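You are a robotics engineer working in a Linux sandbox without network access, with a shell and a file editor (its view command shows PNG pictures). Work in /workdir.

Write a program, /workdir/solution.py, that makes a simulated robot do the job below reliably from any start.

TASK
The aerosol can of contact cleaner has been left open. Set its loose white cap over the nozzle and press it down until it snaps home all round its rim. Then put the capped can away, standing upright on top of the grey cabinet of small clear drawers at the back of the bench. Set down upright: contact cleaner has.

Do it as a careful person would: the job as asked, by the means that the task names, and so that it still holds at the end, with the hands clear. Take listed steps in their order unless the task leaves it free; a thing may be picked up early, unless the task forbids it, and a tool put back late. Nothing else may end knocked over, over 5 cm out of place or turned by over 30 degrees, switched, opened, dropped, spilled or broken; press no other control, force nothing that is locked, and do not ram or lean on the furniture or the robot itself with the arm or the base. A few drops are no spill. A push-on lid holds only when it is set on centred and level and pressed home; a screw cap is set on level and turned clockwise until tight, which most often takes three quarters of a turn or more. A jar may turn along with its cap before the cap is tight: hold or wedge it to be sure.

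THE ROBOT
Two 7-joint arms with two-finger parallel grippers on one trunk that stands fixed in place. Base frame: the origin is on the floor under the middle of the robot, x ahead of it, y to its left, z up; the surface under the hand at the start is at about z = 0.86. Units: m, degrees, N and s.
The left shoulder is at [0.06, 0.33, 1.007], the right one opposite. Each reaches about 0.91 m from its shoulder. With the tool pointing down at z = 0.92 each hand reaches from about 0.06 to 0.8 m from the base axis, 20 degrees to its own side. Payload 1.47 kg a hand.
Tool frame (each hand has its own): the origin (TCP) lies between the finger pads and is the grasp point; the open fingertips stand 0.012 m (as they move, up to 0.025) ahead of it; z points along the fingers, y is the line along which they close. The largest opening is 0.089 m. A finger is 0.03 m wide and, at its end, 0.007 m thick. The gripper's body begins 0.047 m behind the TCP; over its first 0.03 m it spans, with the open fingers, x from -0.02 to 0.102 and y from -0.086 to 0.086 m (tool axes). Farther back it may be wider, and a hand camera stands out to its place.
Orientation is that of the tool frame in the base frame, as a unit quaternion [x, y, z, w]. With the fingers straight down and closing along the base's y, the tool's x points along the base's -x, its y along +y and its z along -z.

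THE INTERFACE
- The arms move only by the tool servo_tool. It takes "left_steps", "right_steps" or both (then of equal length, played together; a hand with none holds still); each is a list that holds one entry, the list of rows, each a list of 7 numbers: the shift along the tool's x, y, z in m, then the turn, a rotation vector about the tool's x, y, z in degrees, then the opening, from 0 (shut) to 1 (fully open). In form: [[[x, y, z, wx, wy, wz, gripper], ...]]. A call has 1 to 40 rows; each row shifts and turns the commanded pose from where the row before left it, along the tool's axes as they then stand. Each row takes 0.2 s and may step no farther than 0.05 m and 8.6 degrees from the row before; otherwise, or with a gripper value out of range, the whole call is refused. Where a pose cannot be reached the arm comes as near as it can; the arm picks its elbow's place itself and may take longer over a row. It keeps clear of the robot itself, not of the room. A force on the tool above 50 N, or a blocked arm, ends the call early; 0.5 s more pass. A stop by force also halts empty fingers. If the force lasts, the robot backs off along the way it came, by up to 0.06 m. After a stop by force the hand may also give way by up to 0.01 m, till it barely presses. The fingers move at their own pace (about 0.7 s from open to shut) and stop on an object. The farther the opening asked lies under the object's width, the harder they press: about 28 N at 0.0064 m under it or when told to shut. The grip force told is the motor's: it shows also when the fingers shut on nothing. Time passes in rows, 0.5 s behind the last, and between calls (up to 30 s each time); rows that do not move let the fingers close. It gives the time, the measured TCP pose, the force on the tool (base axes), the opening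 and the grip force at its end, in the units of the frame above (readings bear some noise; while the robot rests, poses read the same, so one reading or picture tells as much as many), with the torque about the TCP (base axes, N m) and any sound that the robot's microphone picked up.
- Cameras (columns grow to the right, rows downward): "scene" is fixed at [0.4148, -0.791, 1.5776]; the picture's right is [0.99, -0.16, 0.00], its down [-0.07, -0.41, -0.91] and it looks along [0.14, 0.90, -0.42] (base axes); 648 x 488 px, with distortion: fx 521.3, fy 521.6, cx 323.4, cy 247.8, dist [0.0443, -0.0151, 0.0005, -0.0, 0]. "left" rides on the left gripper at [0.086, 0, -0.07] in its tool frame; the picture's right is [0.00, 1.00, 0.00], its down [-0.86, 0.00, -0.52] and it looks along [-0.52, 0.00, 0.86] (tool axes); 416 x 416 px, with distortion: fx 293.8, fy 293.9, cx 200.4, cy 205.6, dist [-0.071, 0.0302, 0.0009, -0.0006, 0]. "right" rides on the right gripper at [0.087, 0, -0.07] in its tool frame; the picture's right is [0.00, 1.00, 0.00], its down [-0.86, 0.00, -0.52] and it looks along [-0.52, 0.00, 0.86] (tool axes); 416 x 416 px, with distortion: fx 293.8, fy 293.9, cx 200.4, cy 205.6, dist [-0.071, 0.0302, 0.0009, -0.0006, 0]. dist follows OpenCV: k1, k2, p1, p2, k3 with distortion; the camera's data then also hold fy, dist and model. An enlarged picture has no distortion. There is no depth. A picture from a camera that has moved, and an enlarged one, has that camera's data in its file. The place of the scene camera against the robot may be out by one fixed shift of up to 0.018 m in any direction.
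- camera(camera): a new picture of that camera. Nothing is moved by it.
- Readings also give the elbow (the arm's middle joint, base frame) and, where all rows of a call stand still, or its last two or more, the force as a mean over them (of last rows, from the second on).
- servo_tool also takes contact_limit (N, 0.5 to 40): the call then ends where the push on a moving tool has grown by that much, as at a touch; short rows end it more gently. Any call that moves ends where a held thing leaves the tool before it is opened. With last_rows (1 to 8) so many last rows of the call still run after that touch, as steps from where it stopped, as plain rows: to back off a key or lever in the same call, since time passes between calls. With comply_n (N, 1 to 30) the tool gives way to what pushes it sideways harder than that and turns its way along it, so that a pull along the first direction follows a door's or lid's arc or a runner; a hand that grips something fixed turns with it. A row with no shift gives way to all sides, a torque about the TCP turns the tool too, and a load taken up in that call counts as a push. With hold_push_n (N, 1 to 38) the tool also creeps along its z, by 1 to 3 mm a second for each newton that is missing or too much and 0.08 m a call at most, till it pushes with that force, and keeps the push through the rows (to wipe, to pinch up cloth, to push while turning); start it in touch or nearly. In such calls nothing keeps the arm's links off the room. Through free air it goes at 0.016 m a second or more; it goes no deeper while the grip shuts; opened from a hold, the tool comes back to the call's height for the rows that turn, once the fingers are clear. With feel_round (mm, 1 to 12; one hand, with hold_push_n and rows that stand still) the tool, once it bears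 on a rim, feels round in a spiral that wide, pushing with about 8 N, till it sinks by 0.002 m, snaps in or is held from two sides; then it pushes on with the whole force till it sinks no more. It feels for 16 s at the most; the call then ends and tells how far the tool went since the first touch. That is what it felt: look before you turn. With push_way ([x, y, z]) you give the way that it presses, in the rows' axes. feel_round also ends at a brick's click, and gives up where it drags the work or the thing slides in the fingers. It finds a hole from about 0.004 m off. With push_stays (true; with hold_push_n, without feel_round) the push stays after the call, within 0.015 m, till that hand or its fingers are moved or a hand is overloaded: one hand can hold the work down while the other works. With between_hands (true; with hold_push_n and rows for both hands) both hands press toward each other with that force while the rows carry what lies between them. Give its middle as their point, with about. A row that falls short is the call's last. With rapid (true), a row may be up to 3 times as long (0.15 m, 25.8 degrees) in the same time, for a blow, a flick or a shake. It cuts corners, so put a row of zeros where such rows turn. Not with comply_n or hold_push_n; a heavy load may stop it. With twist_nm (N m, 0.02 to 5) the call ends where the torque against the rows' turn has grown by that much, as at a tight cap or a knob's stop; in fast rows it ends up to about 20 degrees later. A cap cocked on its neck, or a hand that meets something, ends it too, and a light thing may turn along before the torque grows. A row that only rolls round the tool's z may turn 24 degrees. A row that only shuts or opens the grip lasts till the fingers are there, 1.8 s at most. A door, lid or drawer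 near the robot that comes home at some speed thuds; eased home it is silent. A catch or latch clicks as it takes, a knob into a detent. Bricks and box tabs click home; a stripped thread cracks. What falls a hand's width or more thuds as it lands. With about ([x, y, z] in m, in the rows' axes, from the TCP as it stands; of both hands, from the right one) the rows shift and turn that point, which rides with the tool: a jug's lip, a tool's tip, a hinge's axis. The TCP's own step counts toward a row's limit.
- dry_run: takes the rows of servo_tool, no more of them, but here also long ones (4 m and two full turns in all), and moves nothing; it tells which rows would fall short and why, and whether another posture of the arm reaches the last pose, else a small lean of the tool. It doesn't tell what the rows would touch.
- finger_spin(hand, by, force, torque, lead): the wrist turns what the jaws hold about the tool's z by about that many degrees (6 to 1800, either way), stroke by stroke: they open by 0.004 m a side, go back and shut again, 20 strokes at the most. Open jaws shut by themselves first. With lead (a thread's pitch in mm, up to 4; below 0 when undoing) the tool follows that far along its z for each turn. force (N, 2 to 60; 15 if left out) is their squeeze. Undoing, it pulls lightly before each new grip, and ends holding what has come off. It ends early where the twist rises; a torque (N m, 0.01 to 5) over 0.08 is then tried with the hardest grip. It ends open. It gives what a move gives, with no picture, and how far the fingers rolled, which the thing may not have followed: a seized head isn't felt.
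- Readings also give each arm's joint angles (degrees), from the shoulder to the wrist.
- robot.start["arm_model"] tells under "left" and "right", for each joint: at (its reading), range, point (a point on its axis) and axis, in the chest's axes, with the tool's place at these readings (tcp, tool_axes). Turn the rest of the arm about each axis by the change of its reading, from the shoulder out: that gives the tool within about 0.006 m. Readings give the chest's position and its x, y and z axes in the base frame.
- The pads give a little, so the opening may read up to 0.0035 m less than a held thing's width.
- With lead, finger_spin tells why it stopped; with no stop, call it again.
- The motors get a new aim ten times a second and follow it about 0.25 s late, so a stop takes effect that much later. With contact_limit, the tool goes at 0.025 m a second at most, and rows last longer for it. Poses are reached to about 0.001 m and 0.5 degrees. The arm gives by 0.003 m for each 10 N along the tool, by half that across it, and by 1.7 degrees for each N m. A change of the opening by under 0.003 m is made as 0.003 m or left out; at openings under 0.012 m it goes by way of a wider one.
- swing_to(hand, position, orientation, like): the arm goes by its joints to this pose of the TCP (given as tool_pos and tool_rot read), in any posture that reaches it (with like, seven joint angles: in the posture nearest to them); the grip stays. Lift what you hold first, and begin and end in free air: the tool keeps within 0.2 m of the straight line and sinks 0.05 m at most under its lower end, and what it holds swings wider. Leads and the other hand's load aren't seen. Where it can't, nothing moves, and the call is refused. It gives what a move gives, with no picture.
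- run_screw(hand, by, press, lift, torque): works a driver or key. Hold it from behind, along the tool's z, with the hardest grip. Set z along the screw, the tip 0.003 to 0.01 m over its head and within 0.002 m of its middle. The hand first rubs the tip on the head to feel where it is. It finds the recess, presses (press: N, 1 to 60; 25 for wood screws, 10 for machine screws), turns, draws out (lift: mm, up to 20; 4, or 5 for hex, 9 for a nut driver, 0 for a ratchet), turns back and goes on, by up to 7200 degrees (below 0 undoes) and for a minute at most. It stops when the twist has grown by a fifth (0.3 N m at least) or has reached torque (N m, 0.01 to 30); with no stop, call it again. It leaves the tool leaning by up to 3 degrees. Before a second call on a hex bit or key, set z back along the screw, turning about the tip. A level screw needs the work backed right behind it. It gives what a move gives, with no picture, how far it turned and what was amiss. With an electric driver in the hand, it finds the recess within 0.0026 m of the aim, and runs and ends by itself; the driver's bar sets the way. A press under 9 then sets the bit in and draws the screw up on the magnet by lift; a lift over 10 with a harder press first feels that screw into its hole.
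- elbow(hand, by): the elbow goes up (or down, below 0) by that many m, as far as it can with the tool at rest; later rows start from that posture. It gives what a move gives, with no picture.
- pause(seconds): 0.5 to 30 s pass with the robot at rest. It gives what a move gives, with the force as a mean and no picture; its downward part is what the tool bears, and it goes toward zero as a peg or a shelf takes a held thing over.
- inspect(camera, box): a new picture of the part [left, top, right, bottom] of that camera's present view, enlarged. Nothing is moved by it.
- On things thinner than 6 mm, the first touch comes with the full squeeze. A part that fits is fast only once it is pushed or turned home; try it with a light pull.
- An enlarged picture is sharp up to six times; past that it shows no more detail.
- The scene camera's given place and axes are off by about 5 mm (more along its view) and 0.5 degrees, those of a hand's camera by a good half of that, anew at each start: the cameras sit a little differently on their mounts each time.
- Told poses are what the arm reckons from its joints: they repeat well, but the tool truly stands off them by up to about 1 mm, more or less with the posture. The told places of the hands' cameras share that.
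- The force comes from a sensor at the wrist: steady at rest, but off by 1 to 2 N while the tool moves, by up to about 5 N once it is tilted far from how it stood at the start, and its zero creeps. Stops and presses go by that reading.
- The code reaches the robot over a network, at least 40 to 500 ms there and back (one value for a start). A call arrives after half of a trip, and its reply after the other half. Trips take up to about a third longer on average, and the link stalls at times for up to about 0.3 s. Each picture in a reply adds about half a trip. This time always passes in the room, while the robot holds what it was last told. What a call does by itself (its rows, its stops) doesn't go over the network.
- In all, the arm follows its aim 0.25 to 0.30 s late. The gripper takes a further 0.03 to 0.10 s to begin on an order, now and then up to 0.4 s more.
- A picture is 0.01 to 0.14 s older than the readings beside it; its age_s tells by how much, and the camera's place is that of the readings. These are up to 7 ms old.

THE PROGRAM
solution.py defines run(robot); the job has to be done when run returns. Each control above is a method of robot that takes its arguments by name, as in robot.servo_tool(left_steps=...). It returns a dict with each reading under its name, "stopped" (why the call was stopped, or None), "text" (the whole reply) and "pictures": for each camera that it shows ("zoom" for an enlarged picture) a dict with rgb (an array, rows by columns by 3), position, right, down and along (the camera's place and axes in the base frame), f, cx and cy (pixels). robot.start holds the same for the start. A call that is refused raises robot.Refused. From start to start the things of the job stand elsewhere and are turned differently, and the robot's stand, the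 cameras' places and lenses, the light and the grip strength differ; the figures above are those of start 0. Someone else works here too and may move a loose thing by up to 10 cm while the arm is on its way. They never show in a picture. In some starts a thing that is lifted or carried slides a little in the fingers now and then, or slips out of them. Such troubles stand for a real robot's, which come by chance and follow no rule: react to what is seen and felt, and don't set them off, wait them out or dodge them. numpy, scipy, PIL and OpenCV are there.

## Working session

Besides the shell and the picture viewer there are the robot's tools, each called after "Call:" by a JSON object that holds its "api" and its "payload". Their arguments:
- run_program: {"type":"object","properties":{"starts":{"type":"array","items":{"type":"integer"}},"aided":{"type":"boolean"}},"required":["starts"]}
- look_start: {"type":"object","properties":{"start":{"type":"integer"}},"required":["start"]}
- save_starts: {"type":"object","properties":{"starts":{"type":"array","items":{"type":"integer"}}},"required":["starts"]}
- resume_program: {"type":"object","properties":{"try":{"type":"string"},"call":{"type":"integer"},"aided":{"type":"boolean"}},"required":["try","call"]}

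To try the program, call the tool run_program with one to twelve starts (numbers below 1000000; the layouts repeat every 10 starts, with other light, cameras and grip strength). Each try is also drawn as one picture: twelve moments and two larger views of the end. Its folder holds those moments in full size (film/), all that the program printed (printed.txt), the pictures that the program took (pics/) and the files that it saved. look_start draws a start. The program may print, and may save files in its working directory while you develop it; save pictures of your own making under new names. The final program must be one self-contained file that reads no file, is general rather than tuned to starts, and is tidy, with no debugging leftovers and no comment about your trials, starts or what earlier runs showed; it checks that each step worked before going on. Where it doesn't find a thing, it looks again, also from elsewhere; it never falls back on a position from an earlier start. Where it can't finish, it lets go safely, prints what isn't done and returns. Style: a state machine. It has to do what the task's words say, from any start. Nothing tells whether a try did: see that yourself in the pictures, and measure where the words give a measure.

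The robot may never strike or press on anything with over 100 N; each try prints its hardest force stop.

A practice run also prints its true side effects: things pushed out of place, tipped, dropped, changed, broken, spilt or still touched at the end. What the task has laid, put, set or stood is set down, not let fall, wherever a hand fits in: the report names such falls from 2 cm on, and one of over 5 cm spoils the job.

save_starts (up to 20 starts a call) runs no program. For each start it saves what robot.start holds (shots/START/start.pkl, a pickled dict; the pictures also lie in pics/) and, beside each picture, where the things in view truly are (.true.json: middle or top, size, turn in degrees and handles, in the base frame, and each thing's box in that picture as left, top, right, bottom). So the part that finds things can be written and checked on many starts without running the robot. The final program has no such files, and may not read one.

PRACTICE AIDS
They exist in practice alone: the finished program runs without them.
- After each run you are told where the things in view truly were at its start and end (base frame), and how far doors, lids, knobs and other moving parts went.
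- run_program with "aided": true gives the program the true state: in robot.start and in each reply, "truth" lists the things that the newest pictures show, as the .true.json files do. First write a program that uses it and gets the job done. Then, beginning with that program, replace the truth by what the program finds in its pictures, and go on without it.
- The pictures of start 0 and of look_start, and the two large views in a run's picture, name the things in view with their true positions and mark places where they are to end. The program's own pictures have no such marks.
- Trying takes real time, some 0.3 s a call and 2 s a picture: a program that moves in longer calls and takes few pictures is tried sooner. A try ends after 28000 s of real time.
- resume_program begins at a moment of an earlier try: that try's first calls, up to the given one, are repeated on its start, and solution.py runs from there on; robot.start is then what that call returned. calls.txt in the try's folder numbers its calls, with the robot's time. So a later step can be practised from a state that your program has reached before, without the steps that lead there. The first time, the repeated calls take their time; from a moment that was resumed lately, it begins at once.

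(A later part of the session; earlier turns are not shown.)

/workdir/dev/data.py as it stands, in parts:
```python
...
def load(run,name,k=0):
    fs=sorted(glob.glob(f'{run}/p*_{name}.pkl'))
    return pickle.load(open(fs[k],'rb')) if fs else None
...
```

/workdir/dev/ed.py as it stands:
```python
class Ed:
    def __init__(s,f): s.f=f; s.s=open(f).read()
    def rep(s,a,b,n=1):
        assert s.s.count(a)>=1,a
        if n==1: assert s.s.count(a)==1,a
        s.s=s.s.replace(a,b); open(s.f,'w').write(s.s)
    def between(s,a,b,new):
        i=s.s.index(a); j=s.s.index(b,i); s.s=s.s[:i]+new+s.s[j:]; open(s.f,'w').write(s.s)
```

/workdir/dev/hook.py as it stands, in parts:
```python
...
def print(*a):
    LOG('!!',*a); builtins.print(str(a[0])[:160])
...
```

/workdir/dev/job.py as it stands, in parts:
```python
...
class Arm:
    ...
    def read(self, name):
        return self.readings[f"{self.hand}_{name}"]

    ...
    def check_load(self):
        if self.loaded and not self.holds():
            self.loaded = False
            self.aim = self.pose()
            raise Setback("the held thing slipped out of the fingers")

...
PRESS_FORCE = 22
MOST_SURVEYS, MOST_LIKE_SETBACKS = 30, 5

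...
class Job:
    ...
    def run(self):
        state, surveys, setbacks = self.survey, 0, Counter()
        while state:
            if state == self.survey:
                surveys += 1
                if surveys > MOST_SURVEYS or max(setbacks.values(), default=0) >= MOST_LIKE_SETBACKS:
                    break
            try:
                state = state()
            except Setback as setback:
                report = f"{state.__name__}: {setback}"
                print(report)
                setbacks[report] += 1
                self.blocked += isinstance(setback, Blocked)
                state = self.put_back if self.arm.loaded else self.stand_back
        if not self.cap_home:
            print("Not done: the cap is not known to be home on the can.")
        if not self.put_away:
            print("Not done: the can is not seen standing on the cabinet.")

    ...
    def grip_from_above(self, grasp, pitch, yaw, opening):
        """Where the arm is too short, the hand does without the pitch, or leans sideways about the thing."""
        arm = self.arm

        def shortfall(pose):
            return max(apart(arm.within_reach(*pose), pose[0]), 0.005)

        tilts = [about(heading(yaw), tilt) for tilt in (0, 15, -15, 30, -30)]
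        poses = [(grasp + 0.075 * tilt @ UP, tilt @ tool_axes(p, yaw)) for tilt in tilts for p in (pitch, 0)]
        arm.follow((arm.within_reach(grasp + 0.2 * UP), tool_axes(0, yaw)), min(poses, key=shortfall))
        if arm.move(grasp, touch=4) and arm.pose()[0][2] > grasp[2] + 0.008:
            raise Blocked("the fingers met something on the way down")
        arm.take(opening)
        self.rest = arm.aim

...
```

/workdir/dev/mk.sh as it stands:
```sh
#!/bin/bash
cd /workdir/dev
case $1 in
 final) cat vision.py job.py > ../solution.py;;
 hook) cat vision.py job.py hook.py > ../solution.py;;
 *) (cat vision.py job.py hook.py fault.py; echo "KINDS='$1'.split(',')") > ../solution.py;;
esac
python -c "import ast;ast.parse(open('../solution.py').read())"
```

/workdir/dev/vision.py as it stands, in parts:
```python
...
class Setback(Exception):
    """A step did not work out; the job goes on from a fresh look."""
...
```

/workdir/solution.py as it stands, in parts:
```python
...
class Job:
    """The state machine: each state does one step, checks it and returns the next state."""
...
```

Call:
{"api": "resume_program", "payload": {"try": "034_start50", "call": 161, "aided": true}}

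```text
start 50: the program ran to its end; ended at 454 s after 61 calls; force stops 0; side effects: lubricant can tipped; lubricant can was dropped, not set down; contact cleaner can was let fall 39 cm into its place; picture: runs/035_start50/film.png
truly, at the start (base frame, m): contact cleaner can middle [0.374, 0.024, 0.941], turned 51.0 degrees; small parts cabinet top top [0.864, 0.055, 1.16], turned -90.0 degrees
truly, at the end (base frame, m): contact cleaner can middle [0.716, -0.04, 0.893], turned 0.0 degrees; small parts cabinet top top [0.864, 0.055, 1.16], turned -90.0 degrees; new M5 x 21 screw middle [0.814, -0.075, 1.022], turned -136.0 degrees; new M5 x 21 screw middle [0.816, -0.107, 1.022], turned 103.0 degrees; top right small parts cabinet drawer middle [0.859, -0.09, 1.108], slid to 0.0 (shut 0.0, open 0.125); top third small parts cabinet drawer middle [0.859, 0.007, 1.108], slid to 0.0 (shut 0.0, open 0.125); new M5 x 21 screw middle [0.85, -0.073, 1.022], turned -72.0 degrees; second right small parts cabinet drawer middle [0.859, -0.09, 1.035], slid to 0.0 (shut 0.0, open 0.125); new M5 x 21 screw middle [0.85, -0.105, 1.022], turned 82.0 degrees; second third small parts cabinet drawer middle [0.859, 0.007, 1.035], slid to 0.0 (shut 0.0, open 0.125); new M4 x 14 screw middle [0.814, -0.072, 0.948], turned -20.0 degrees; lid middle [0.716, 0.032, 0.893], turned -180.0 degrees; new M4 x 14 screw middle [0.817, -0.107, 0.948], turned -130.0 degrees; top second small parts cabinet drawer middle [0.859, 0.104, 1.108], slid to 0.0 (shut 0.0, open 0.125); roller bracket middle [0.544, -0.028, 0.865], turned -90.0 degrees; inner nylon roller middle [0.546, -0.015, 0.862], turned to 0.0 degrees (shut 0.0, open 360.0)
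truly, parts that move: top right small parts cabinet drawer slides from 0 (shut) to 125 (open) mm: 0 at the start, 0 to 0 on the way, 0 at the end; top third small parts cabinet drawer slides from 0 (shut) to 125 (open) mm: 0 at the start, 0 to 0 on the way, 0 at the end; second right small parts cabinet drawer slides from 0 (shut) to 125 (open) mm: 0 at the start, 0 to 0 on the way, 0 at the end; second third small parts cabinet drawer slides from 0 (shut) to 125 (open) mm: 0 at the start, 0 to 0 on the way, 0 at the end; top second small parts cabinet drawer slides from 0 (shut) to 125 (open) mm: 0 at the start, 0 to 0 on the way, 0 at the end; third right small parts cabinet drawer slides from 0 (shut) to 125 (open) mm: 0 at the start, 0 to 0 on the way, 0 at the end; second second small parts cabinet drawer slides from 0 (shut) to 125 (open) mm: 0 at the start, 0 to 0 on the way, 0 at the end; third third small parts cabinet drawer slides from 0 (shut) to 125 (open) mm: 0 at the start, 0 to 0 on the way, -0 at the end
stand_can_up stand_can_up: the fingers met something on the way down
stand_can_up stand_can_up: the fingers met something on the way down
stand_can_up stand_can_up: the fingers met something on the way down
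stand_can_up stand_can_up: the fingers met something on the way down
stand_can_up stand_can_up: the fingers met something on the way down
Not done: the cap is not known to be home on the can.
Not done: the can is not seen standing on the cabinet.
```

```bash
cd /workdir; grep -v "  see\| pic\|dry" runs/035_start50/log.txt | cut -c1-170 | head -22; ls runs/035_start50/pics | head -30; ls runs/035_start50/film
```

```text
== survey l
 338s swing l [0.2201 0.3999 1.2398] F=[-0.2, 0.0, -0.7] w=0.0888 g=0.0 q=[-30 -43  -6 106  12 120  83] 
 340s swing r [ 0.2897 -0.0807  1.3099] F=[0.0, 0.0, 0.3] w=0.0888 g=0.1 q=[  24    2   20   52    5  132 -142] 
== stand_can_up r
  free_spot [ 0.34  -0.13   0.955]
 346s swing r [ 0.5877 -0.0932  1.1398] F=[0.1, -0.1, -0.3] w=0.0888 g=0.1 q=[ 24  28   0  51   0 102 -65] 
 348s servo r [ 0.5503 -0.1102  1.0997] F=[0.1, -0.2, 0.5] w=0.0888 g=0.1 q=[ 24  13   0  79   0  88 -65] 
 352s servo r [ 0.6995 -0.0274  0.9685] F=[0.2, -0.5, 0.7] w=0.0888 g=0.0 q=[ 30  42  -2  61 -11  67 -58] 
 355s servo r [ 0.7115 -0.0274  0.9227] F=[-0.6, -0.3, 1.0] w=0.0888 g=0.1 q=[ 30  46  -2  62 -11  62 -58] STOP
!! stand_can_up: the fingers met something on the way down
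== stand_back r
 357s servo r [ 0.7116 -0.0272  0.9227] F=[-0.7, -0.4, 2.1] w=0.0888 g=0.1 q=[ 30  45  -2  62 -11  62 -57] 
 359s servo r [ 0.6854 -0.0189  1.0184] F=[0.3, -0.3, 0.9] w=0.0888 g=0.2 q=[ 31  40  -2  55 -11  74 -58] 
 361s servo r [ 0.631  -0.0519  1.1393] F=[-0.1, -0.5, 0.7] w=0.0888 g=0.0 q=[ 31  28  -1  54 -11  87 -60] 
== survey r
 364s swing r [ 0.2903 -0.0803  1.3097] F=[0.4, -0.1, 0.1] w=0.0888 g=0.1 q=[  28    2   16   52    5  132 -142] 
== stand_can_up r
  free_spot [ 0.34  -0.13   0.955]
 370s swing r [ 0.5873 -0.093   1.1407] F=[0.0, -0.4, 0.5] w=0.0888 g=0.0 q=[ 23  28   2  51  -1 102 -65] 
 372s servo r [ 0.5508 -0.1097  1.0999] F=[0.0, -0.2, 0.3] w=0.0888 g=0.1 q=[ 23  13   2  79  -1  88 -66] 
 375s servo r [ 0.699  -0.0227  0.9685] F=[0.1, 0.0, 0.2] w=0.0888 g=0.0 q=[ 30  42  -1  60 -12  68 -57] 
 378s servo r [ 0.7118 -0.0229  0.9229] F=[0.1, -0.2, 1.1] w=0.0888 g=0.0 q=[ 29  46  -1  61 -12  62 -56] STOP
202_right.json
202_right.png
203_left.json
203_left.png
205_right.json
205_right.png
207_right.json
207_right.png
215_right.json
215_right.png
216_left.json
216_left.png
219_right.json
219_right.png
221_right.json
221_right.png
228_right.json
228_right.png
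229_left.json
229_left.png
232_right.json
232_right.png
234_right.json
234_right.png
241_right.json
241_right.png
242_left.json
242_left.png
245_right.json
245_right.png
00_332s.png
01_352s.png
02_352s.png
03_370s.png
04_370s.png
05_392s.png
06_392s.png
07_416s.png
08_416s.png
09_441s.png
10_441s.png
11_454s.png
```

View /workdir/runs/035_start50/film.png

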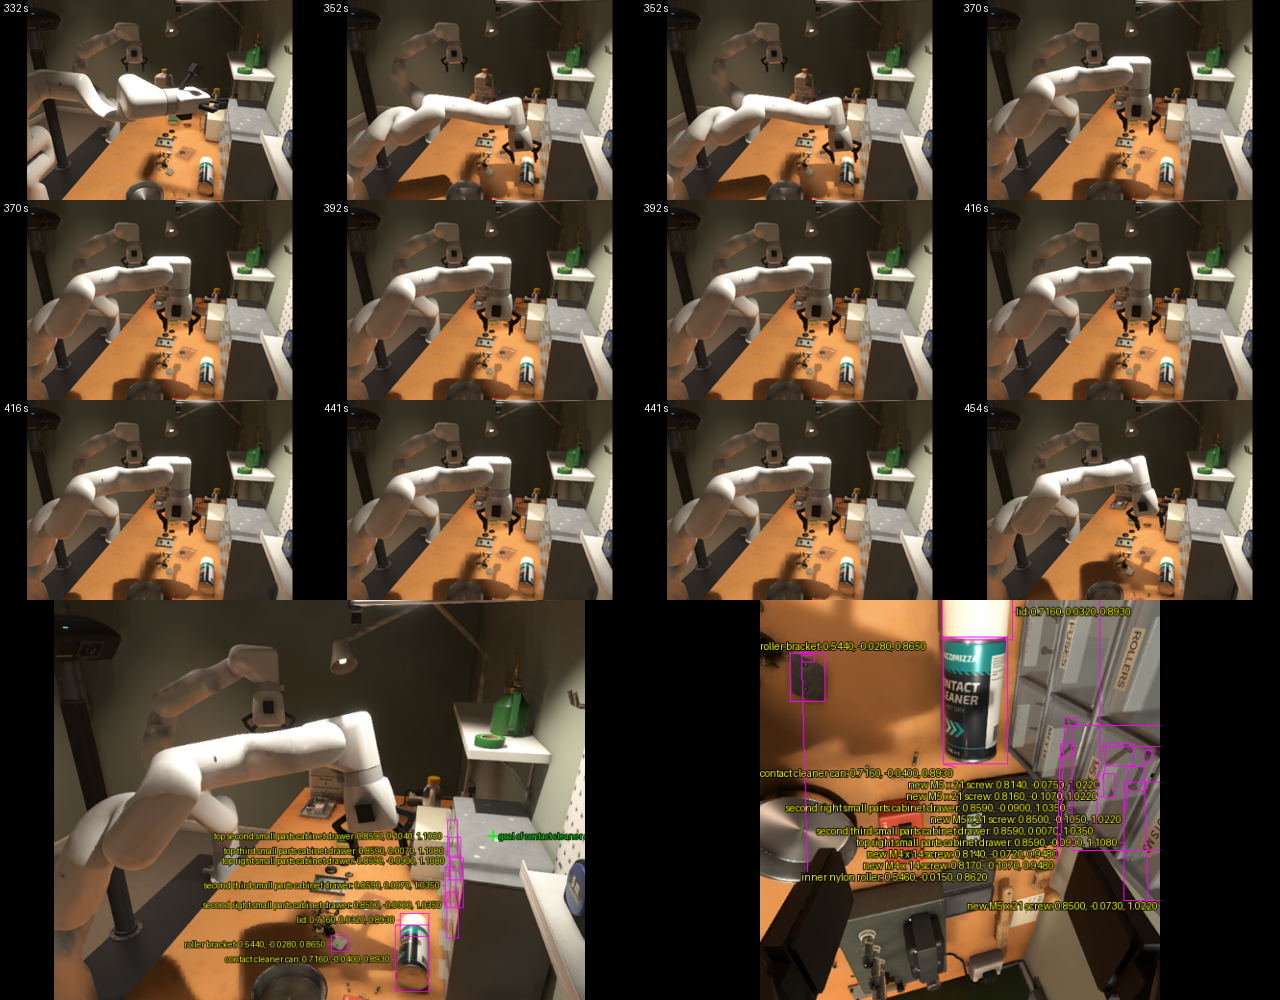

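```bash
cd /workdir/dev; sed -i 's/for tilt in (0, 15, -15, 30, -30)\]/for tilt in (0, 30, -30)]/' job.py; ./mk.sh hook
```

```text
(no output)
```

Call:
{"api": "resume_program", "payload": {"try": "034_start50", "call": 161, "aided": true}}

```text
start 50: the program ran to its end; ended at 457 s after 62 calls; force stops 0; side effects: lubricant can was dropped, not set down; lubricant can/cap was dropped, not set down; picture: runs/036_start50/film.png
truly, at the start (base frame, m): contact cleaner can middle [0.374, 0.024, 0.941], turned 51.0 degrees; small parts cabinet top top [0.864, 0.055, 1.16], turned -90.0 degrees
truly, at the end (base frame, m): contact cleaner can middle [0.839, -0.069, 1.241], turned -80.0 degrees; small parts cabinet top top [0.864, 0.055, 1.16], turned -90.0 degrees; lid middle [0.839, -0.069, 1.313], turned 138.0 degrees; tape measure middle [0.879, -0.37, 1.301], turned -90.0 degrees; top right small parts cabinet drawer middle [0.859, -0.09, 1.108], slid to 0.0 (shut 0.0, open 0.125); top third small parts cabinet drawer middle [0.859, 0.007, 1.108], slid to 0.0 (shut 0.0, open 0.125); second right small parts cabinet drawer middle [0.859, -0.09, 1.035], slid to 0.0 (shut 0.0, open 0.125); second third small parts cabinet drawer middle [0.859, 0.007, 1.035], slid to 0.0 (shut 0.0, open 0.125); insulating tape middle [0.836, 0.166, 1.329], turned -71.0 degrees; third right small parts cabinet drawer middle [0.859, -0.09, 0.962], slid to 0.0 (shut 0.0, open 0.125); top second small parts cabinet drawer middle [0.859, 0.104, 1.108], slid to 0.0 (shut 0.0, open 0.125); sponge middle [0.46, 0.48, 0.876]; input valve middle [0.535, -0.43, 0.954], turned -90.0 degrees
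truly, parts that move: top right small parts cabinet drawer slides from 0 (shut) to 125 (open) mm: 0 at the start, 0 to 0 on the way, 0 at the end; top third small parts cabinet drawer slides from 0 (shut) to 125 (open) mm: 0 at the start, 0 to 0 on the way, 0 at the end; second right small parts cabinet drawer slides from 0 (shut) to 125 (open) mm: 0 at the start, 0 to 0 on the way, 0 at the end; second third small parts cabinet drawer slides from 0 (shut) to 125 (open) mm: 0 at the start, 0 to 0 on the way, 0 at the end; top second small parts cabinet drawer slides from 0 (shut) to 125 (open) mm: 0 at the start, 0 to 0 on the way, 0 at the end; third right small parts cabinet drawer slides from 0 (shut) to 125 (open) mm: 0 at the start, 0 to 0 on the way, 0 at the end; second second small parts cabinet drawer slides from 0 (shut) to 125 (open) mm: 0 at the start, 0 to 0 on the way, 0 at the end; third third small parts cabinet drawer slides from 0 (shut) to 125 (open) mm: 0 at the start, 0 to 0 on the way, 0 at the end
stand_can_up bears True
```

```bash
cd /workdir; python - <<'E'
import json,glob,pickle
for f in sorted(glob.glob('shots/*/pics/*.true.json')+glob.glob('shots/*/*.true.json'))[:400]:
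    d=json.load(open(f))
    it=d if isinstance(d,list) else d.get('things',d)
    for t in it:
        if isinstance(t,dict) and 'lubric' in t.get('name',''):
            print(f,t['name'],t.get('centre'),t.get('size')); break
E
for r in 029_start50 031_start50 034_start50 036_start50; do python - <<E
import glob,pickle
last=None
for f in sorted(glob.glob('/workdir/runs/$r/p*.pkl')):
    d=pickle.load(open(f,'rb')); t=d['truth'].get('lubricant can')
    s=(t['centre'],t.get('tilt')) if t else None
    if s!=last: print('$r',f[-22:],d['state']['time'],s); last=s
E
done 2>&1 | head -20
```

```text
(no output)
```

```bash
cd /workdir; ls shots | head -3; ls shots/$(ls shots | head -1) ; grep -rl -i "lubric" shots start0 runs/*/pics 2>/dev/null | head; python - <<'E'
import glob,pickle
names=set()
for f in glob.glob('/workdir/runs/03*_start50/p*.pkl')+glob.glob('/workdir/runs/029_start*/p*.pkl'):
    d=pickle.load(open(f,'rb')); names|=set(d['truth'])
print([n for n in names if 'can' in n or 'lub' in n or 'oil' in n])
E
```

```text
0
1
10
pics
start.pkl
['contact cleaner can', 'tin of oiled felt', 'oil can', 'felt oil applicator']
```

View /workdir/runs/036_start50/film.png

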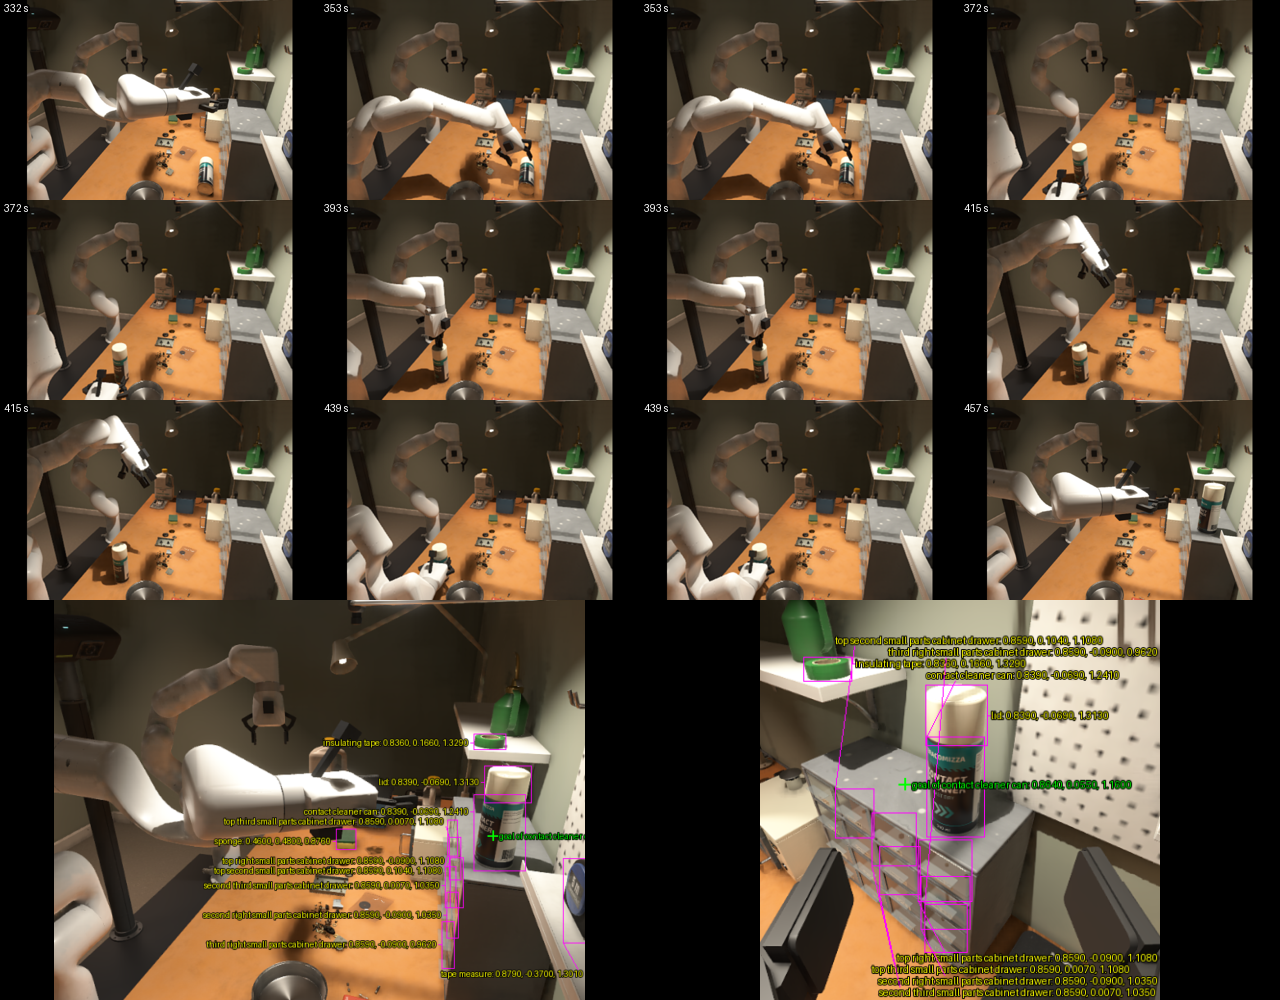

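Call:
{"api": "resume_program", "payload": {"try": "031_start50", "call": 55, "aided": true}}

```text
start 50: the program ran to its end; ended at 283 s after 84 calls; force stops 0; side effects: none; picture: runs/037_start50/film.png
truly, at the start (base frame, m): contact cleaner can middle [0.374, 0.024, 0.941], turned 51.0 degrees; small parts cabinet top top [0.864, 0.055, 1.16], turned -90.0 degrees
truly, at the end (base frame, m): contact cleaner can middle [0.841, -0.066, 1.241], turned -114.0 degrees; small parts cabinet top top [0.864, 0.055, 1.16], turned -90.0 degrees; lid middle [0.841, -0.066, 1.313], turned 104.0 degrees; tape measure middle [0.879, -0.37, 1.301], turned -90.0 degrees; top right small parts cabinet drawer middle [0.859, -0.09, 1.108], slid to 0.0 (shut 0.0, open 0.125); top third small parts cabinet drawer middle [0.859, 0.007, 1.108], slid to 0.0 (shut 0.0, open 0.125); second right small parts cabinet drawer middle [0.859, -0.09, 1.035], slid to 0.0 (shut 0.0, open 0.125); second third small parts cabinet drawer middle [0.859, 0.007, 1.035], slid to 0.0 (shut 0.0, open 0.125); insulating tape middle [0.836, 0.166, 1.329], turned -71.0 degrees; third right small parts cabinet drawer middle [0.859, -0.09, 0.962], slid to 0.0 (shut 0.0, open 0.125); top second small parts cabinet drawer middle [0.859, 0.104, 1.108], slid to 0.0 (shut 0.0, open 0.125); sponge middle [0.46, 0.48, 0.876]; input valve middle [0.535, -0.43, 0.954], turned -90.0 degrees
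truly, parts that move: joint yoke turns from -40 (shut) to 40 (open) degrees: 2.2 at the start, 2.2 to 2.2 on the way, 2.2 at the end; top right small parts cabinet drawer slides from 0 (shut) to 125 (open) mm: 0 at the start, 0 to 0 on the way, 0 at the end; top third small parts cabinet drawer slides from 0 (shut) to 125 (open) mm: 0 at the start, 0 to 0 on the way, 0 at the end; input selector turns from -55 (shut) to 55 (open) degrees: -55 at the start, -55 to -55 on the way, -55 at the end; volume knob turns from -135 (shut) to 135 (open) degrees: -135 at the start, -135 to -135 on the way, -135 at the end; dryer start key slides from 0 (shut) to 2 (open) mm: -0 at the start, -0 to -0 on the way, -0 at the end; second right small parts cabinet drawer slides from 0 (shut) to 125 (open) mm: 0 at the start, 0 to 0 on the way, 0 at the end; second third small parts cabinet drawer slides from 0 (shut) to 125 (open) mm: 0 at the start, 0 to 0 on the way, 0 at the end
search_stand fetch_can bring_high bears True
```

```bash
cd /workdir; grep -v "  see\| pic\|dry" runs/029_start50/log.txt | cut -c1-170 | grep -B8 -A3 "slipped" | head -40; sed -n 48,56p runs/031_start50/calls.txt
```

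```text
 77s swing r [ 0.2901 -0.0798  1.3103] F=[-0.1, -0.2, 0.2] w=0.0888 g=0.1 q=[  36    2    7   52    6  132 -143] 
== take_can r
 83s swing r [ 0.396  -0.0949  1.1997] F=[-0.7, 1.5, -1.2] w=0.0888 g=0.0 q=[ -14  -17    9  128   82  104 -113] 
 86s servo r [ 0.3955 -0.0949  0.9951] F=[-0.4, 1.3, -1.0] w=0.0888 g=0.1 q=[ -12    2   10  140   77   93 -143] 
 92s servo r [0.374  0.025  0.9556] F=[-0.4, 1.5, -1.0] w=0.0888 g=0.1 q=[   0    8   20  140   94   79 -148] 
 94s servo r [0.374  0.0249 0.9555] F=[-0.1, 1.5, -0.9] w=0.0653 g=27.7 q=[   0    8   20  141   94   79 -148] 
== carry_can r
 97s servo r [ 0.4521 -0.0211  1.1313] F=[-0.2, 1.3, -0.7] w=0.0 g=22.2 q=[  -4  -13   16  134   96   77 -121] STOP heard: thud
!! carry_can: the held thing slipped out of the fingers
== stand_back r
 99s servo r [ 0.4523 -0.0211  1.1316] F=[-0.6, 1.3, -0.7] w=0.0888 g=0.0 q=[  -4  -13   16  134   96   77 -121]  heard: thud, thud
 100s servo r [ 0.4523 -0.0213  1.1401] F=[-0.4, 1.1, -1.0] w=0.0888 g=0.0 q=[  -4  -14   15  134   96   77 -120] 
48 94.1 s servo_tool
49 94.4 s dry_run
50 94.7 s dry_run
51 95.0 s dry_run
52 96.8 s servo_tool
53 98.8 s servo_tool
54 99.9 s servo_tool
55 100.9 s swing_to
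56 103.7 s swing_to
```

```bash
cd /workdir/dev; ./mk.sh hook; cat >> ../solution.py <<'E'

def run(robot):
    job=Job(robot); job.blocked=1; job.run()
E
```

```text
(no output)
```

Call:
{"api": "resume_program", "payload": {"try": "031_start50", "call": 55, "aided": true}}

```text
start 50: the program ran to its end; ended at 351 s after 111 calls; force stops 0; side effects: lubricant can tipped; picture: runs/038_start50/film.png
truly, at the start (base frame, m): contact cleaner can middle [0.374, 0.024, 0.941], turned 51.0 degrees; small parts cabinet top top [0.864, 0.055, 1.16], turned -90.0 degrees
truly, at the end (base frame, m): contact cleaner can middle [0.215, 0.143, 0.893], turned 11.0 degrees; small parts cabinet top top [0.864, 0.055, 1.16], turned -90.0 degrees; lid middle [0.229, 0.072, 0.893], turned 11.0 degrees; 3 x 6 mm flange screw middle [0.455, 0.062, 0.862], turned 58.0 degrees; 2.5 x 6 mm flange screw middle [0.465, 0.09, 0.863], turned -97.0 degrees; 2.5 x 6 mm flange screw middle [0.472, 0.072, 0.864], turned -89.0 degrees; thin panel nut middle [0.474, 0.094, 0.861], turned -70.0 degrees; stripped tape transport middle [0.465, 0.2, 0.868], turned -87.0 degrees; catch block middle [0.483, 0.098, 0.864], turned -74.0 degrees; channel bracket middle [0.509, 0.119, 0.864], turned -81.0 degrees; 3 x 6 mm flange screw middle [0.502, 0.064, 0.863], turned 71.0 degrees; 3.5 x 4 mm flange screw middle [0.498, 0.047, 0.864], turned -90.0 degrees; 4.5 x 6 mm washer screw middle [0.497, 0.033, 0.866], turned -127.0 degrees; 5 x 6 mm washer screw middle [0.503, 0.042, 0.865], turned -167.0 degrees; 4 x 8 mm tapping screw middle [0.506, 0.056, 0.862], turned 127.0 degrees; catch block middle [0.514, 0.083, 0.864], turned 70.0 degrees
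truly, parts that move: joint yoke turns from -40 (shut) to 40 (open) degrees: 2.2 at the start, 2.2 to 2.2 on the way, 2.2 at the end; top right small parts cabinet drawer slides from 0 (shut) to 125 (open) mm: 0 at the start, 0 to 0 on the way, 0 at the end; top third small parts cabinet drawer slides from 0 (shut) to 125 (open) mm: 0 at the start, 0 to 0 on the way, 0 at the end; input selector turns from -55 (shut) to 55 (open) degrees: -55 at the start, -55 to -55 on the way, -55 at the end; volume knob turns from -135 (shut) to 135 (open) degrees: -135 at the start, -135 to -135 on the way, -135 at the end; dryer start key slides from 0 (shut) to 2 (open) mm: -0 at the start, -0 to -0 on the way, -0 at the end
search_stand fetch_can stand_can_up bring_high stand_can_up: the held thing slipped out of the fingers
stand_can_up bring_high stand_can_up: the held thing slipped out of the fingers
stand_can_up bring_high stand_can_up: the held thing slipped out of the fingers
stand_can_up bring_high stand_can_up: the held thing slipped out of the fingers
stand_can_up bring_high stand_can_up: the held thing slipped out of the fingers
Not done: the cap is not known to be home on the can.
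Not done: the can is not seen standing on the cabinet.
```

```bash
cd /workdir; grep -v "  see\|dry" runs/038_start50/log.txt | cut -c1-170 | sed -n '/== fetch_can/,$p' | head -64
```

```text
== fetch_can r
  free_spot [0.22  0.05  0.955]
 157s swing r [ 0.1296 -0.0773  1.1402] F=[0.1, -0.1, 0.1] w=0.0888 g=0.0 q=[ 72 -39   1 122   1  97 -14] 
 159s servo r [ 0.0028 -0.0801  0.917 ] F=[0.4, -0.5, -0.1] w=0.0888 g=0.1 q=[ 81 -44   6 162  26  64 -14] 
 166s servo r [-0.0466 -0.0768  0.7757] F=[-0.1, 0.0, 0.0] w=0.0888 g=0.2 q=[ 96 -13  13 169  54  26 -28] 
 168s servo r [-0.0468 -0.0769  0.7757] F=[0.0, 0.0, -0.1] w=0.0653 g=28.2 q=[ 96 -13  13 169  54  26 -28] 
 170s servo r [ 0.0023 -0.0803  0.9171] F=[0.1, -0.2, -1.7] w=0.0653 g=27.5 q=[ 82 -44   6 163  26  64 -14] 
 172s servo r [0.2205 0.0498 0.9924] F=[-0.1, -0.3, -1.6] w=0.0653 g=27.5 q=[ 68 -12  -1 125   0  67 -20] 
== put_back r
 177s servo r [0.2198 0.0494 0.9065] F=[0.1, -0.2, -1.3] w=0.0653 g=27.8 q=[ 67  -6   0 134   0  52 -20] STOP
== stand_back r
 179s servo r [0.2199 0.0495 0.9065] F=[-0.1, -0.2, 0.3] w=0.0888 g=0.0 q=[ 67  -6   0 134   0  52 -20] 
 180s servo r [0.22   0.0493 1.0056] F=[0.1, -0.2, 0.0] w=0.0888 g=0.0 q=[ 66 -12   1 124   0  69 -20] 
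 182s servo r [0.2201 0.049  1.1397] F=[-0.1, 0.1, -0.4] w=0.0888 g=0.0 q=[ 65 -11   2 101   0  91 -20] 
== survey r
 185s swing r [ 0.2897 -0.08    1.3105] F=[0.0, 0.0, 0.3] w=0.0888 g=0.0 q=[  49    2   -6   52    6  133 -143] 
 pic13 ('lid', [0.219, -0.005, 0.893], 90) ('con', [0.222, 0.067, 0.893], 90)
 pic14 ('lid', [0.219, -0.005, 0.893], 90) ('con', [0.222, 0.067, 0.893], 90)
== stand_can_up r
  free_spot [0.22  0.14  0.955]
 196s swing r [0.2191 0.0608 1.1398] F=[0.2, -0.3, 0.4] w=0.0888 g=0.0 q=[ 61  -9   6  98   1  91 159] 
 pic15 ('lid', [0.219, -0.005, 0.893], 90) ('con', [0.222, 0.067, 0.893], 90)
 198s servo r [0.2044 0.0232 1.0998] F=[0.0, -0.2, -0.1] w=0.0888 g=0.1 q=[ 65 -18   2 114   1  85 159] 
 pic16 ('lid', [0.219, -0.005, 0.893], 90) ('con', [0.222, 0.067, 0.893], 90)
 200s servo r [0.2199 0.0484 0.971 ] F=[-0.2, 0.1, 0.1] w=0.0888 g=0.1 q=[ 62 -15   4 133   3  57 157] 
 204s servo r [0.22   0.0486 0.8959] F=[0.0, 0.1, 0.6] w=0.0888 g=0.1 q=[ 62  -9   5 140   3  44 157] 
 206s servo r [0.22   0.0486 0.8963] F=[0.0, 0.2, 0.5] w=0.0656 g=28.0 q=[ 62  -9   5 140   3  44 157] 
== bring_high r
 208s servo r [0.2201 0.0484 1.093 ] F=[-0.2, 0.0, 0.3] w=0.0 g=22.4 q=[ 63 -17   3 115   3  78 158] STOP
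!! stand_can_up: the held thing slipped out of the fingers
== stand_back r
 210s servo r [0.2202 0.0485 1.0929] F=[0.0, -0.1, 0.2] w=0.0888 g=0.1 q=[ 63 -17   3 115   3  78 158] 
 211s servo r [0.2196 0.0481 1.1401] F=[0.1, 0.0, 0.1] w=0.0888 g=0.1 q=[ 62 -16   3 106   3  85 158] 
== survey r
 218s swing r [ 0.2899 -0.0798  1.3106] F=[0.3, -0.2, 0.4] w=0.0888 g=0.0 q=[  47    2   -4   52    6  133 -143] 
 pic17 ('lid', [0.284, -0.014, 0.893], 90) ('con', [0.281, 0.058, 0.893], 90)
 pic18 ('lid', [0.284, -0.014, 0.893], 90) ('con', [0.281, 0.058, 0.893], 90)
== stand_can_up r
  free_spot [0.28  0.14  0.955]
 228s swing r [0.2779 0.0522 1.1403] F=[-0.1, -0.1, 0.3] w=0.0888 g=0.1 q=[ 54  -6   5  95   1  91 147] 
 pic19 ('lid', [0.284, -0.014, 0.893], 90) ('con', [0.281, 0.058, 0.893], 90)
 230s servo r [0.2584 0.0171 1.1001] F=[0.1, 0.0, 0.3] w=0.0888 g=0.0 q=[ 54 -15   5 110   2  84 146] 
 pic20 ('lid', [0.284, -0.014, 0.893], 90) ('con', [0.281, 0.058, 0.893], 90)
 232s servo r [0.2806 0.039  0.973 ] F=[-0.6, -0.1, 0.7] w=0.0888 g=0.0 q=[ 52 -11   5 128   5  58 143] 
 236s servo r [0.28   0.0392 0.8961] F=[0.0, 0.0, 0.3] w=0.0888 g=0.2 q=[ 52  -5   6 136   5  45 142] 
 238s servo r [0.2802 0.0392 0.8966] F=[0.0, 0.1, 0.4] w=0.0653 g=27.6 q=[ 52  -5   6 136   5  45 142] 
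== bring_high r
 240s servo r [0.2797 0.0388 1.1391] F=[-0.3, 0.1, -2.1] w=0.0653 g=27.6 q=[ 52 -12   4 102   4  86 144] 
 245s swing r [0.281  0.1348 1.162 ] F=[-0.1, -0.1, 0.2] w=0.0 g=20.7 q=[ 60  12   5  70  -1  98 -35] STOP heard: thud, thud
!! stand_can_up: the held thing slipped out of the fingers
== stand_back r
 247s servo r [0.2812 0.1345 1.1611] F=[0.3, 0.0, 0.2] w=0.0888 g=0.1 q=[ 60  12   5  70  -1  98 -35] 
 248s servo r [0.2812 0.1345 1.1611] F=[0.1, -0.1, 0.2] w=0.0888 g=0.0 q=[ 60  12   5  70  -1  98 -35] 
== survey r
 251s swing r [ 0.29   -0.0798  1.3101] F=[0.3, -0.1, 0.5] w=0.0888 g=0.1 q=[  41    2    3   52    6  133 -143] 
 pic21 ('lid', [0.303, 0.19, 0.893], 90) ('con', [0.315, 0.119, 0.893], 90)
 pic22 ('lid', [0.303, 0.19, 0.893], 90) ('con', [0.315, 0.119, 0.893], 90)
== stand_can_up r
 260s swing r [ 0.2197 -0.4004  1.2401] F=[-0.1, 0.1, 0.1] w=0.0888 g=0.0 q=[-30 -43  -7 106  12 120  83] 
  free_spot [0.28  0.11  0.955]
 262s swing l [0.3093 0.1301 1.1398] F=[-0.2, 0.4, -0.1] w=0.0888 g=0.1 q=[ 36 -29   2 115   1  93 137] 
 pic23 ('lid', [0.303, 0.19, 0.893], 90) ('con', [0.315, 0.119, 0.893], 90)
 264s servo l [0.2783 0.1556 1.0993] F=[-0.1, 0.4, -0.1] w=0.0888 g=0.0 q=[ 35 -38   2 128   2  90 136] 
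 pic24 ('lid', [0.303, 0.19, 0.893], 90) ('con', [0.315, 0.119, 0.893], 90)
```

View /workdir/runs/038_start50/film.png

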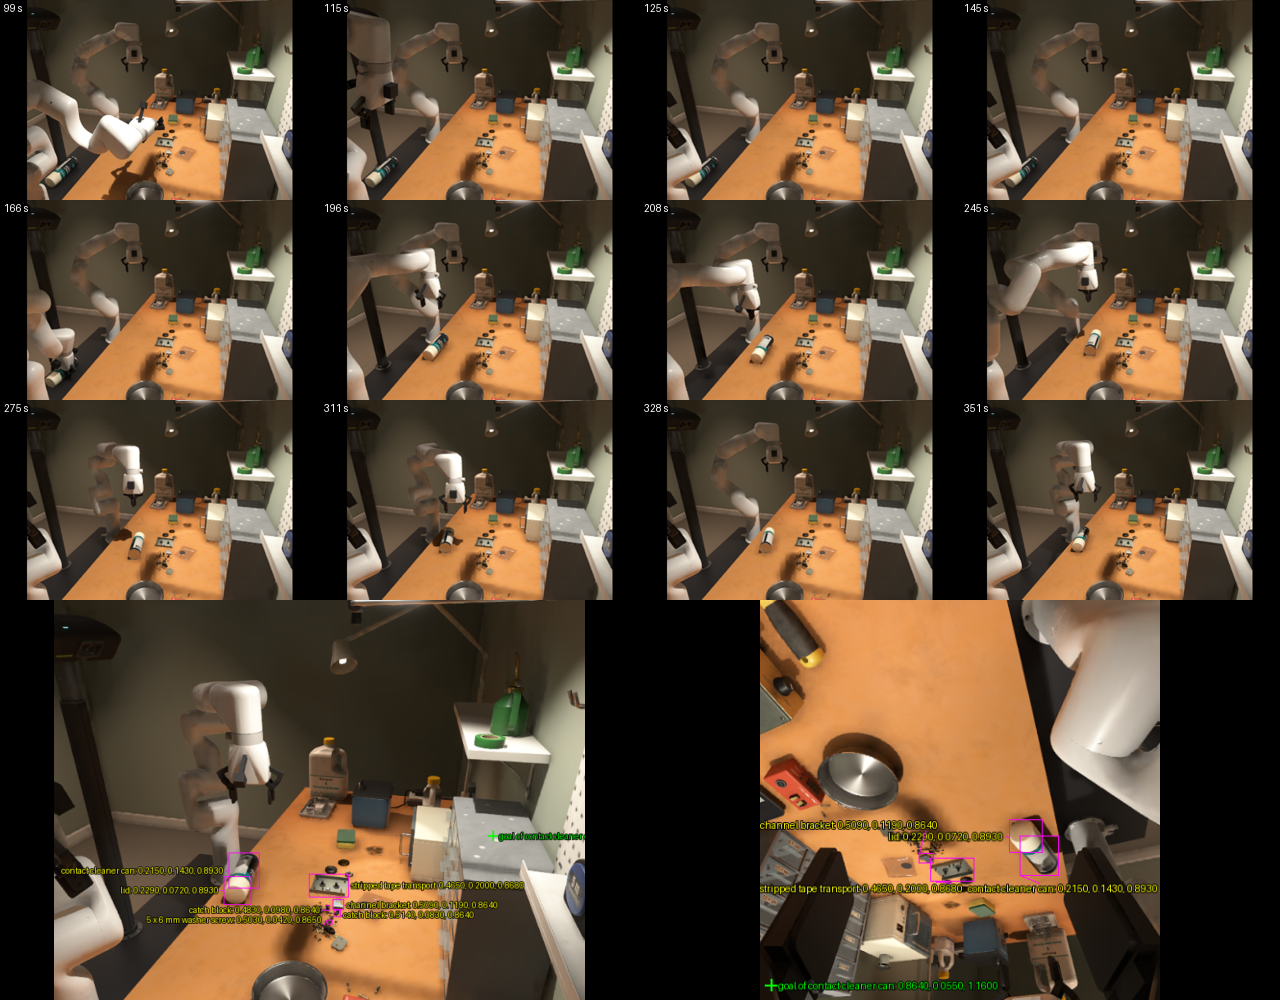

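```bash
cd /workdir; grep -v "  see\|dry\| pic" runs/038_start50/log.txt | cut -c1-150 | sed -n '/ 264s/,$p' | grep -B6 "slipped" ; grep -c "" runs/038_start50/calls.txt; echo; grep -l "slipped" runs/*/printed.txt | while read f; do echo $f $(grep -c slipped $f); done
```

```text
 264s servo l [0.2783 0.1556 1.0993] F=[-0.1, 0.4, -0.1] w=0.0888 g=0.0 q=[ 35 -38   2 128   2  90 136] 
 266s servo l [0.3117 0.1298 0.9702] F=[-0.3, 0.0, -0.3] w=0.0888 g=0.0 q=[ 36 -32   0 147   4  62 134] 
 270s servo l [0.312  0.1293 0.8954] F=[-0.4, 0.4, 0.0] w=0.0888 g=0.1 q=[ 35 -26   1 156   6  48 132] 
 272s servo l [0.3118 0.1294 0.8955] F=[-0.1, 0.1, -0.1] w=0.0648 g=27.9 q=[ 35 -26   1 156   6  48 132] 
== bring_high l
 275s servo l [0.3115 0.1299 1.1397] F=[0.4, 0.2, -0.3] w=0.0 g=11.4 q=[ 36 -32   0 118   3  89 136] STOP heard: thud
!! stand_can_up: the held thing slipped out of the fingers
--
 299s servo l [0.2984 0.1249 1.0998] F=[-0.1, 0.2, 0.0] w=0.0888 g=0.0 q=[ 32 -31   6 124   3  88 139] 
 301s servo l [0.3294 0.1051 0.9701] F=[-0.2, 0.5, -0.8] w=0.0888 g=0.0 q=[ 33 -26   5 142   6  60 135] 
 305s servo l [0.33   0.1056 0.8949] F=[-0.3, 0.0, 0.0] w=0.0888 g=0.0 q=[ 32 -20   6 151   7  46 134] 
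 307s servo l [0.3299 0.1054 0.8953] F=[-1.0, -0.1, -0.1] w=0.0653 g=27.8 q=[ 32 -20   6 151   7  46 134] 
== bring_high l
 309s servo l [0.3302 0.1049 1.1026] F=[0.0, 0.0, 0.2] w=0.0 g=20.5 q=[ 32 -28   4 122   6  82 136] STOP
!! stand_can_up: the held thing slipped out of the fingers
--
 335s servo l [0.2533 0.142  0.9715] F=[-0.2, 0.2, -0.4] w=0.0888 g=0.1 q=[ 42 -46   0 155   3  67 146] 
 339s servo l [0.2531 0.142  0.8951] F=[-0.1, 0.1, -0.4] w=0.0888 g=0.1 q=[ 41 -41   2 165   5  52 145] 
 341s servo l [0.2531 0.142  0.8954] F=[-0.5, 0.0, -0.3] w=0.0648 g=27.5 q=[ 41 -41   2 165   5  52 145] 
== bring_high l
 343s servo l [0.2532 0.1423 1.1395] F=[-0.3, 0.2, -2.2] w=0.0648 g=28.0 q=[ 42 -42   0 124   3  93 147] 
 348s swing l [0.2766 0.114  1.159 ] F=[0.0, 0.5, -0.3] w=0.0 g=20.4 q=[ 43 -29   1 112   0  98 -36] STOP heard: thud
!! stand_can_up: the held thing slipped out of the fingers
166

runs/012_start27/printed.txt 5
runs/012_start30/printed.txt 1
runs/012_start32/printed.txt 1
runs/012_start34/printed.txt 1
runs/014_start30/printed.txt 1
runs/014_start36/printed.txt 1
runs/014_start38/printed.txt 1
runs/014_start39/printed.txt 1
runs/015_start28/printed.txt 2
runs/015_start32/printed.txt 1
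runs/015_start37/printed.txt 6
runs/016_start30/printed.txt 1
runs/016_start31/printed.txt 1
runs/016_start34/printed.txt 1
runs/018_start17/printed.txt 1
runs/018_start22/printed.txt 1
runs/018_start30/printed.txt 1
runs/018_start31/printed.txt 1
runs/018_start33/printed.txt 1
runs/018_start35/printed.txt 1
runs/020_start104/printed.txt 3
runs/020_start107/printed.txt 1
runs/021_start204/printed.txt 1
runs/023_start7554/printed.txt 1
runs/024_start50/printed.txt 1
runs/026_start50/printed.txt 1
runs/029_start50/printed.txt 1
runs/029_start61/printed.txt 1
runs/029_start62/printed.txt 1
runs/029_start63/printed.txt 1
runs/029_start64/printed.txt 1
runs/029_start66/printed.txt 2
runs/029_start69/printed.txt 4
runs/031_start50/printed.txt 1
runs/038_start50/printed.txt 5
```

```bash
cd /workdir; python - <<'E'
import glob,re,collections
n=collections.Counter(); s=collections.Counter()
for f in sorted(glob.glob('runs/*/log.txt')):
    if int(f[5:8])<12: continue
    L=open(f).read().splitlines(); seq=[]; st=None; fault=any('FAULT' in l for l in L[:3])
    for l in L:
        m=re.match(r'== (\w+)',l)
        if m and m.group(1) in('seat_cap','carry_can','stand_can_up','fetch_can','move_can','stand_cap_up','lay_cap_down','move_cap','fetch_cap'):
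            st=m.group(1); seq.append([st,'ok'])
        if l.startswith('!!') and 'FAULT' not in l and 'drop at' not in l and 'slide' not in l and seq:
            if seq[-1][1]=='ok': seq[-1][1]='SLIP' if 'slipped' in l else 'other'
    if any(b=='SLIP' for a,b in seq): print(f[5:-8],'F' if fault else ' ',' '.join(a+('!' if b=='SLIP' else '?' if b=='other' else '') for a,b in seq))
E
```

```text
012_start27   seat_cap! seat_cap? seat_cap? seat_cap! seat_cap? seat_cap? seat_cap?
012_start30   seat_cap carry_can! stand_can_up? stand_can_up? stand_can_up? stand_can_up? stand_can_up? stand_can_up? stand_can_up? stand_can_up? stand_can_up? stand_can_up? stand_can_up? stand_can_up? stand_can_up? stand_can_up?
012_start32   seat_cap carry_can!
012_start34   seat_cap carry_can!
014_start30 F seat_cap! stand_cap_up move_can stand_cap_up seat_cap carry_can
014_start36 F seat_cap!
014_start38 F seat_cap! lay_cap_down? move_cap lay_cap_down? move_cap lay_cap_down? move_cap lay_cap_down? move_cap lay_cap_down? move_cap lay_cap_down?
014_start39 F seat_cap!
015_start28   seat_cap carry_can? stand_can_up carry_can! carry_can!
015_start32   seat_cap! stand_cap_up?
015_start37   seat_cap! seat_cap carry_can! stand_can_up! stand_can_up! stand_can_up! stand_can_up! stand_can_up carry_can
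016_start30 F seat_cap! fetch_cap? fetch_cap? fetch_cap? fetch_cap? fetch_cap?
016_start31 F seat_cap! fetch_cap? fetch_cap? fetch_cap? fetch_cap? fetch_cap?
016_start34 F seat_cap! fetch_cap stand_cap_up seat_cap carry_can
018_start17 F seat_cap! stand_cap_up move_can stand_cap_up seat_cap carry_can?
018_start22 F seat_cap! carry_can
018_start30 F seat_cap! fetch_cap lay_cap_down stand_cap_up seat_cap carry_can
018_start31 F seat_cap! fetch_cap seat_cap carry_can
018_start33 F seat_cap! carry_can
018_start35 F seat_cap carry_can!
020_start104   seat_cap carry_can! stand_can_up! stand_can_up carry_can!
020_start107   seat_cap carry_can! stand_can_up carry_can
024_start50 F seat_cap carry_can! stand_can_up? stand_can_up? stand_can_up? stand_can_up? stand_can_up?
029_start50 F seat_cap carry_can!
029_start61 F seat_cap carry_can? carry_can! stand_can_up carry_can
029_start62 F seat_cap carry_can! stand_can_up carry_can? carry_can
029_start63 F seat_cap!
029_start64 F seat_cap carry_can!
029_start66 F seat_cap carry_can! carry_can!
029_start69 F seat_cap! move_can! move_can seat_cap carry_can! carry_can! carry_can? carry_can
031_start50   fetch_can? fetch_can carry_can! fetch_can? fetch_can? fetch_can? fetch_can?
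038_start50   fetch_can stand_can_up! stand_can_up! stand_can_up! stand_can_up! stand_can_up!
```

```bash
cd /workdir/dev; sed -n 1,75p vision.py
```

```text
"""Caps the can of contact cleaner and stands it on the drawer cabinet.

Things are found by laying their outlines on the edges in the hand cameras' pictures. The job is a state machine:
survey, take_cap, seat_cap, press_cap, find_cabinet, take_can, carry_can, check_result. After a setback the hand
is emptied and the bench is surveyed anew; what has fallen over or lies out of place is stood up first.
"""
from collections import Counter, namedtuple
from contextlib import suppress

import cv2
import numpy as np
from scipy.spatial.transform import Rotation

UP = np.array([0.0, 0.0, 1.0])

# Sizes of the room and the things, in m.
BENCH_Z, STAND_Z = 0.86, 0.74
RADIUS = 0.033
CAP_HEIGHT, CAP_WALL = 0.0455, 0.0015
CAP_SEAT = 0.130  # the cap's rim over the can's foot
CAPPED_HEIGHT = CAP_SEAT + CAP_HEIGHT
BAND_HEIGHT = 0.111  # the teal band of the label over the can's foot
CABINET_LENGTH, CABINET_DEPTH, CABINET_HEIGHT = 0.388, 0.148, 0.30


class Setback(Exception):
    """A step did not work out; the job goes on from a fresh look."""


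class Blocked(Setback):
    """The hand did not get to a thing; the next try comes in another way."""


def unit(v):
    return v / np.maximum(np.linalg.norm(v, axis=-1, keepdims=True), 1e-9)


def heading(degrees):
    a = np.radians(degrees)
    return np.stack([np.cos(a), np.sin(a), np.zeros_like(a)], -1)


def bearing(v):
    return float(np.degrees(np.arctan2(v[1], v[0])))


class View:
    """One picture with its camera, ready for matching outlines."""

    BINS = 8
    MIX = np.array([[0.33, 1.0, 0.6], [0.33, 0.0, -1.2], [0.33, -1.0, 0.6]], np.float32)

    def __init__(self, camera, picture, mount, shrink=1):
        self.camera, self.mount = camera, mount
        self.eye = np.array(picture["position"], float)
        self.axes = np.array([picture[k] for k in ("right", "down", "along")], float)
        self.focal = np.array([picture["f"], picture.get("fy", picture["f"])]) / shrink
        self.centre = (np.array([picture["cx"], picture["cy"]]) + 0.5) / shrink - 0.5
        self.dist = picture.get("dist", [0.0] * 5)
        rgb = cv2.resize(picture["rgb"], None, fx=1 / shrink, fy=1 / shrink, interpolation=cv2.INTER_AREA)
        self.rgb = cv2.GaussianBlur(rgb.astype(np.float32), (0, 0), 0.9)
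        self.tones = np.log(self.rgb + 25.0) @ self.MIX
        self.clear = np.zeros(self.rgb.shape[:2], np.uint8)
        self.clear[3:-3, 3:-3] = 1
        self._edges = None

    def project(self, points, error=None):
        """Pixels of points in the base frame; error is the camera's shift and turn on its mount."""
        error = self.mount[self.camera] if error is None else error
        turn = np.eye(3) + np.cross(np.eye(3), error[3:])
        local = (points - self.eye - error[:3] @ self.axes) @ (self.axes.T @ turn)
        depth = np.maximum(local[..., 2], 1e-3)
        x, y = np.clip(local[..., 0] / depth, -2, 2), np.clip(local[..., 1] / depth, -2, 2)
        k1, k2, p1, p2, _ = self.dist
        r2 = np.minimum(x * x + y * y, 1.5)
```

```bash
cd /workdir/dev; cp vision.py vision_v6.py; python - <<'E'
from ed import Ed
e=Ed('vision.py')
e.rep('''    """The hand did not get to a thing; the next try comes in another way."""
''','''    """The hand did not get to a thing; the next try comes in another way."""


class Slipped(Setback):
    """The held thing left the fingers; that is no reason to give up."""
''')
e=Ed('job.py')
e.rep('raise Setback("the held thing slipped out of the fingers")','raise Slipped("the held thing slipped out of the fingers")')
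e.rep('setbacks[report] += 1','setbacks[report] += not isinstance(setback, Slipped)')
e.rep('MOST_SURVEYS, MOST_LIKE_SETBACKS = 30, 5','MOST_SURVEYS, MOST_LIKE_SETBACKS = 40, 5')
E
./mk.sh hook
```

```text
(no output)
```

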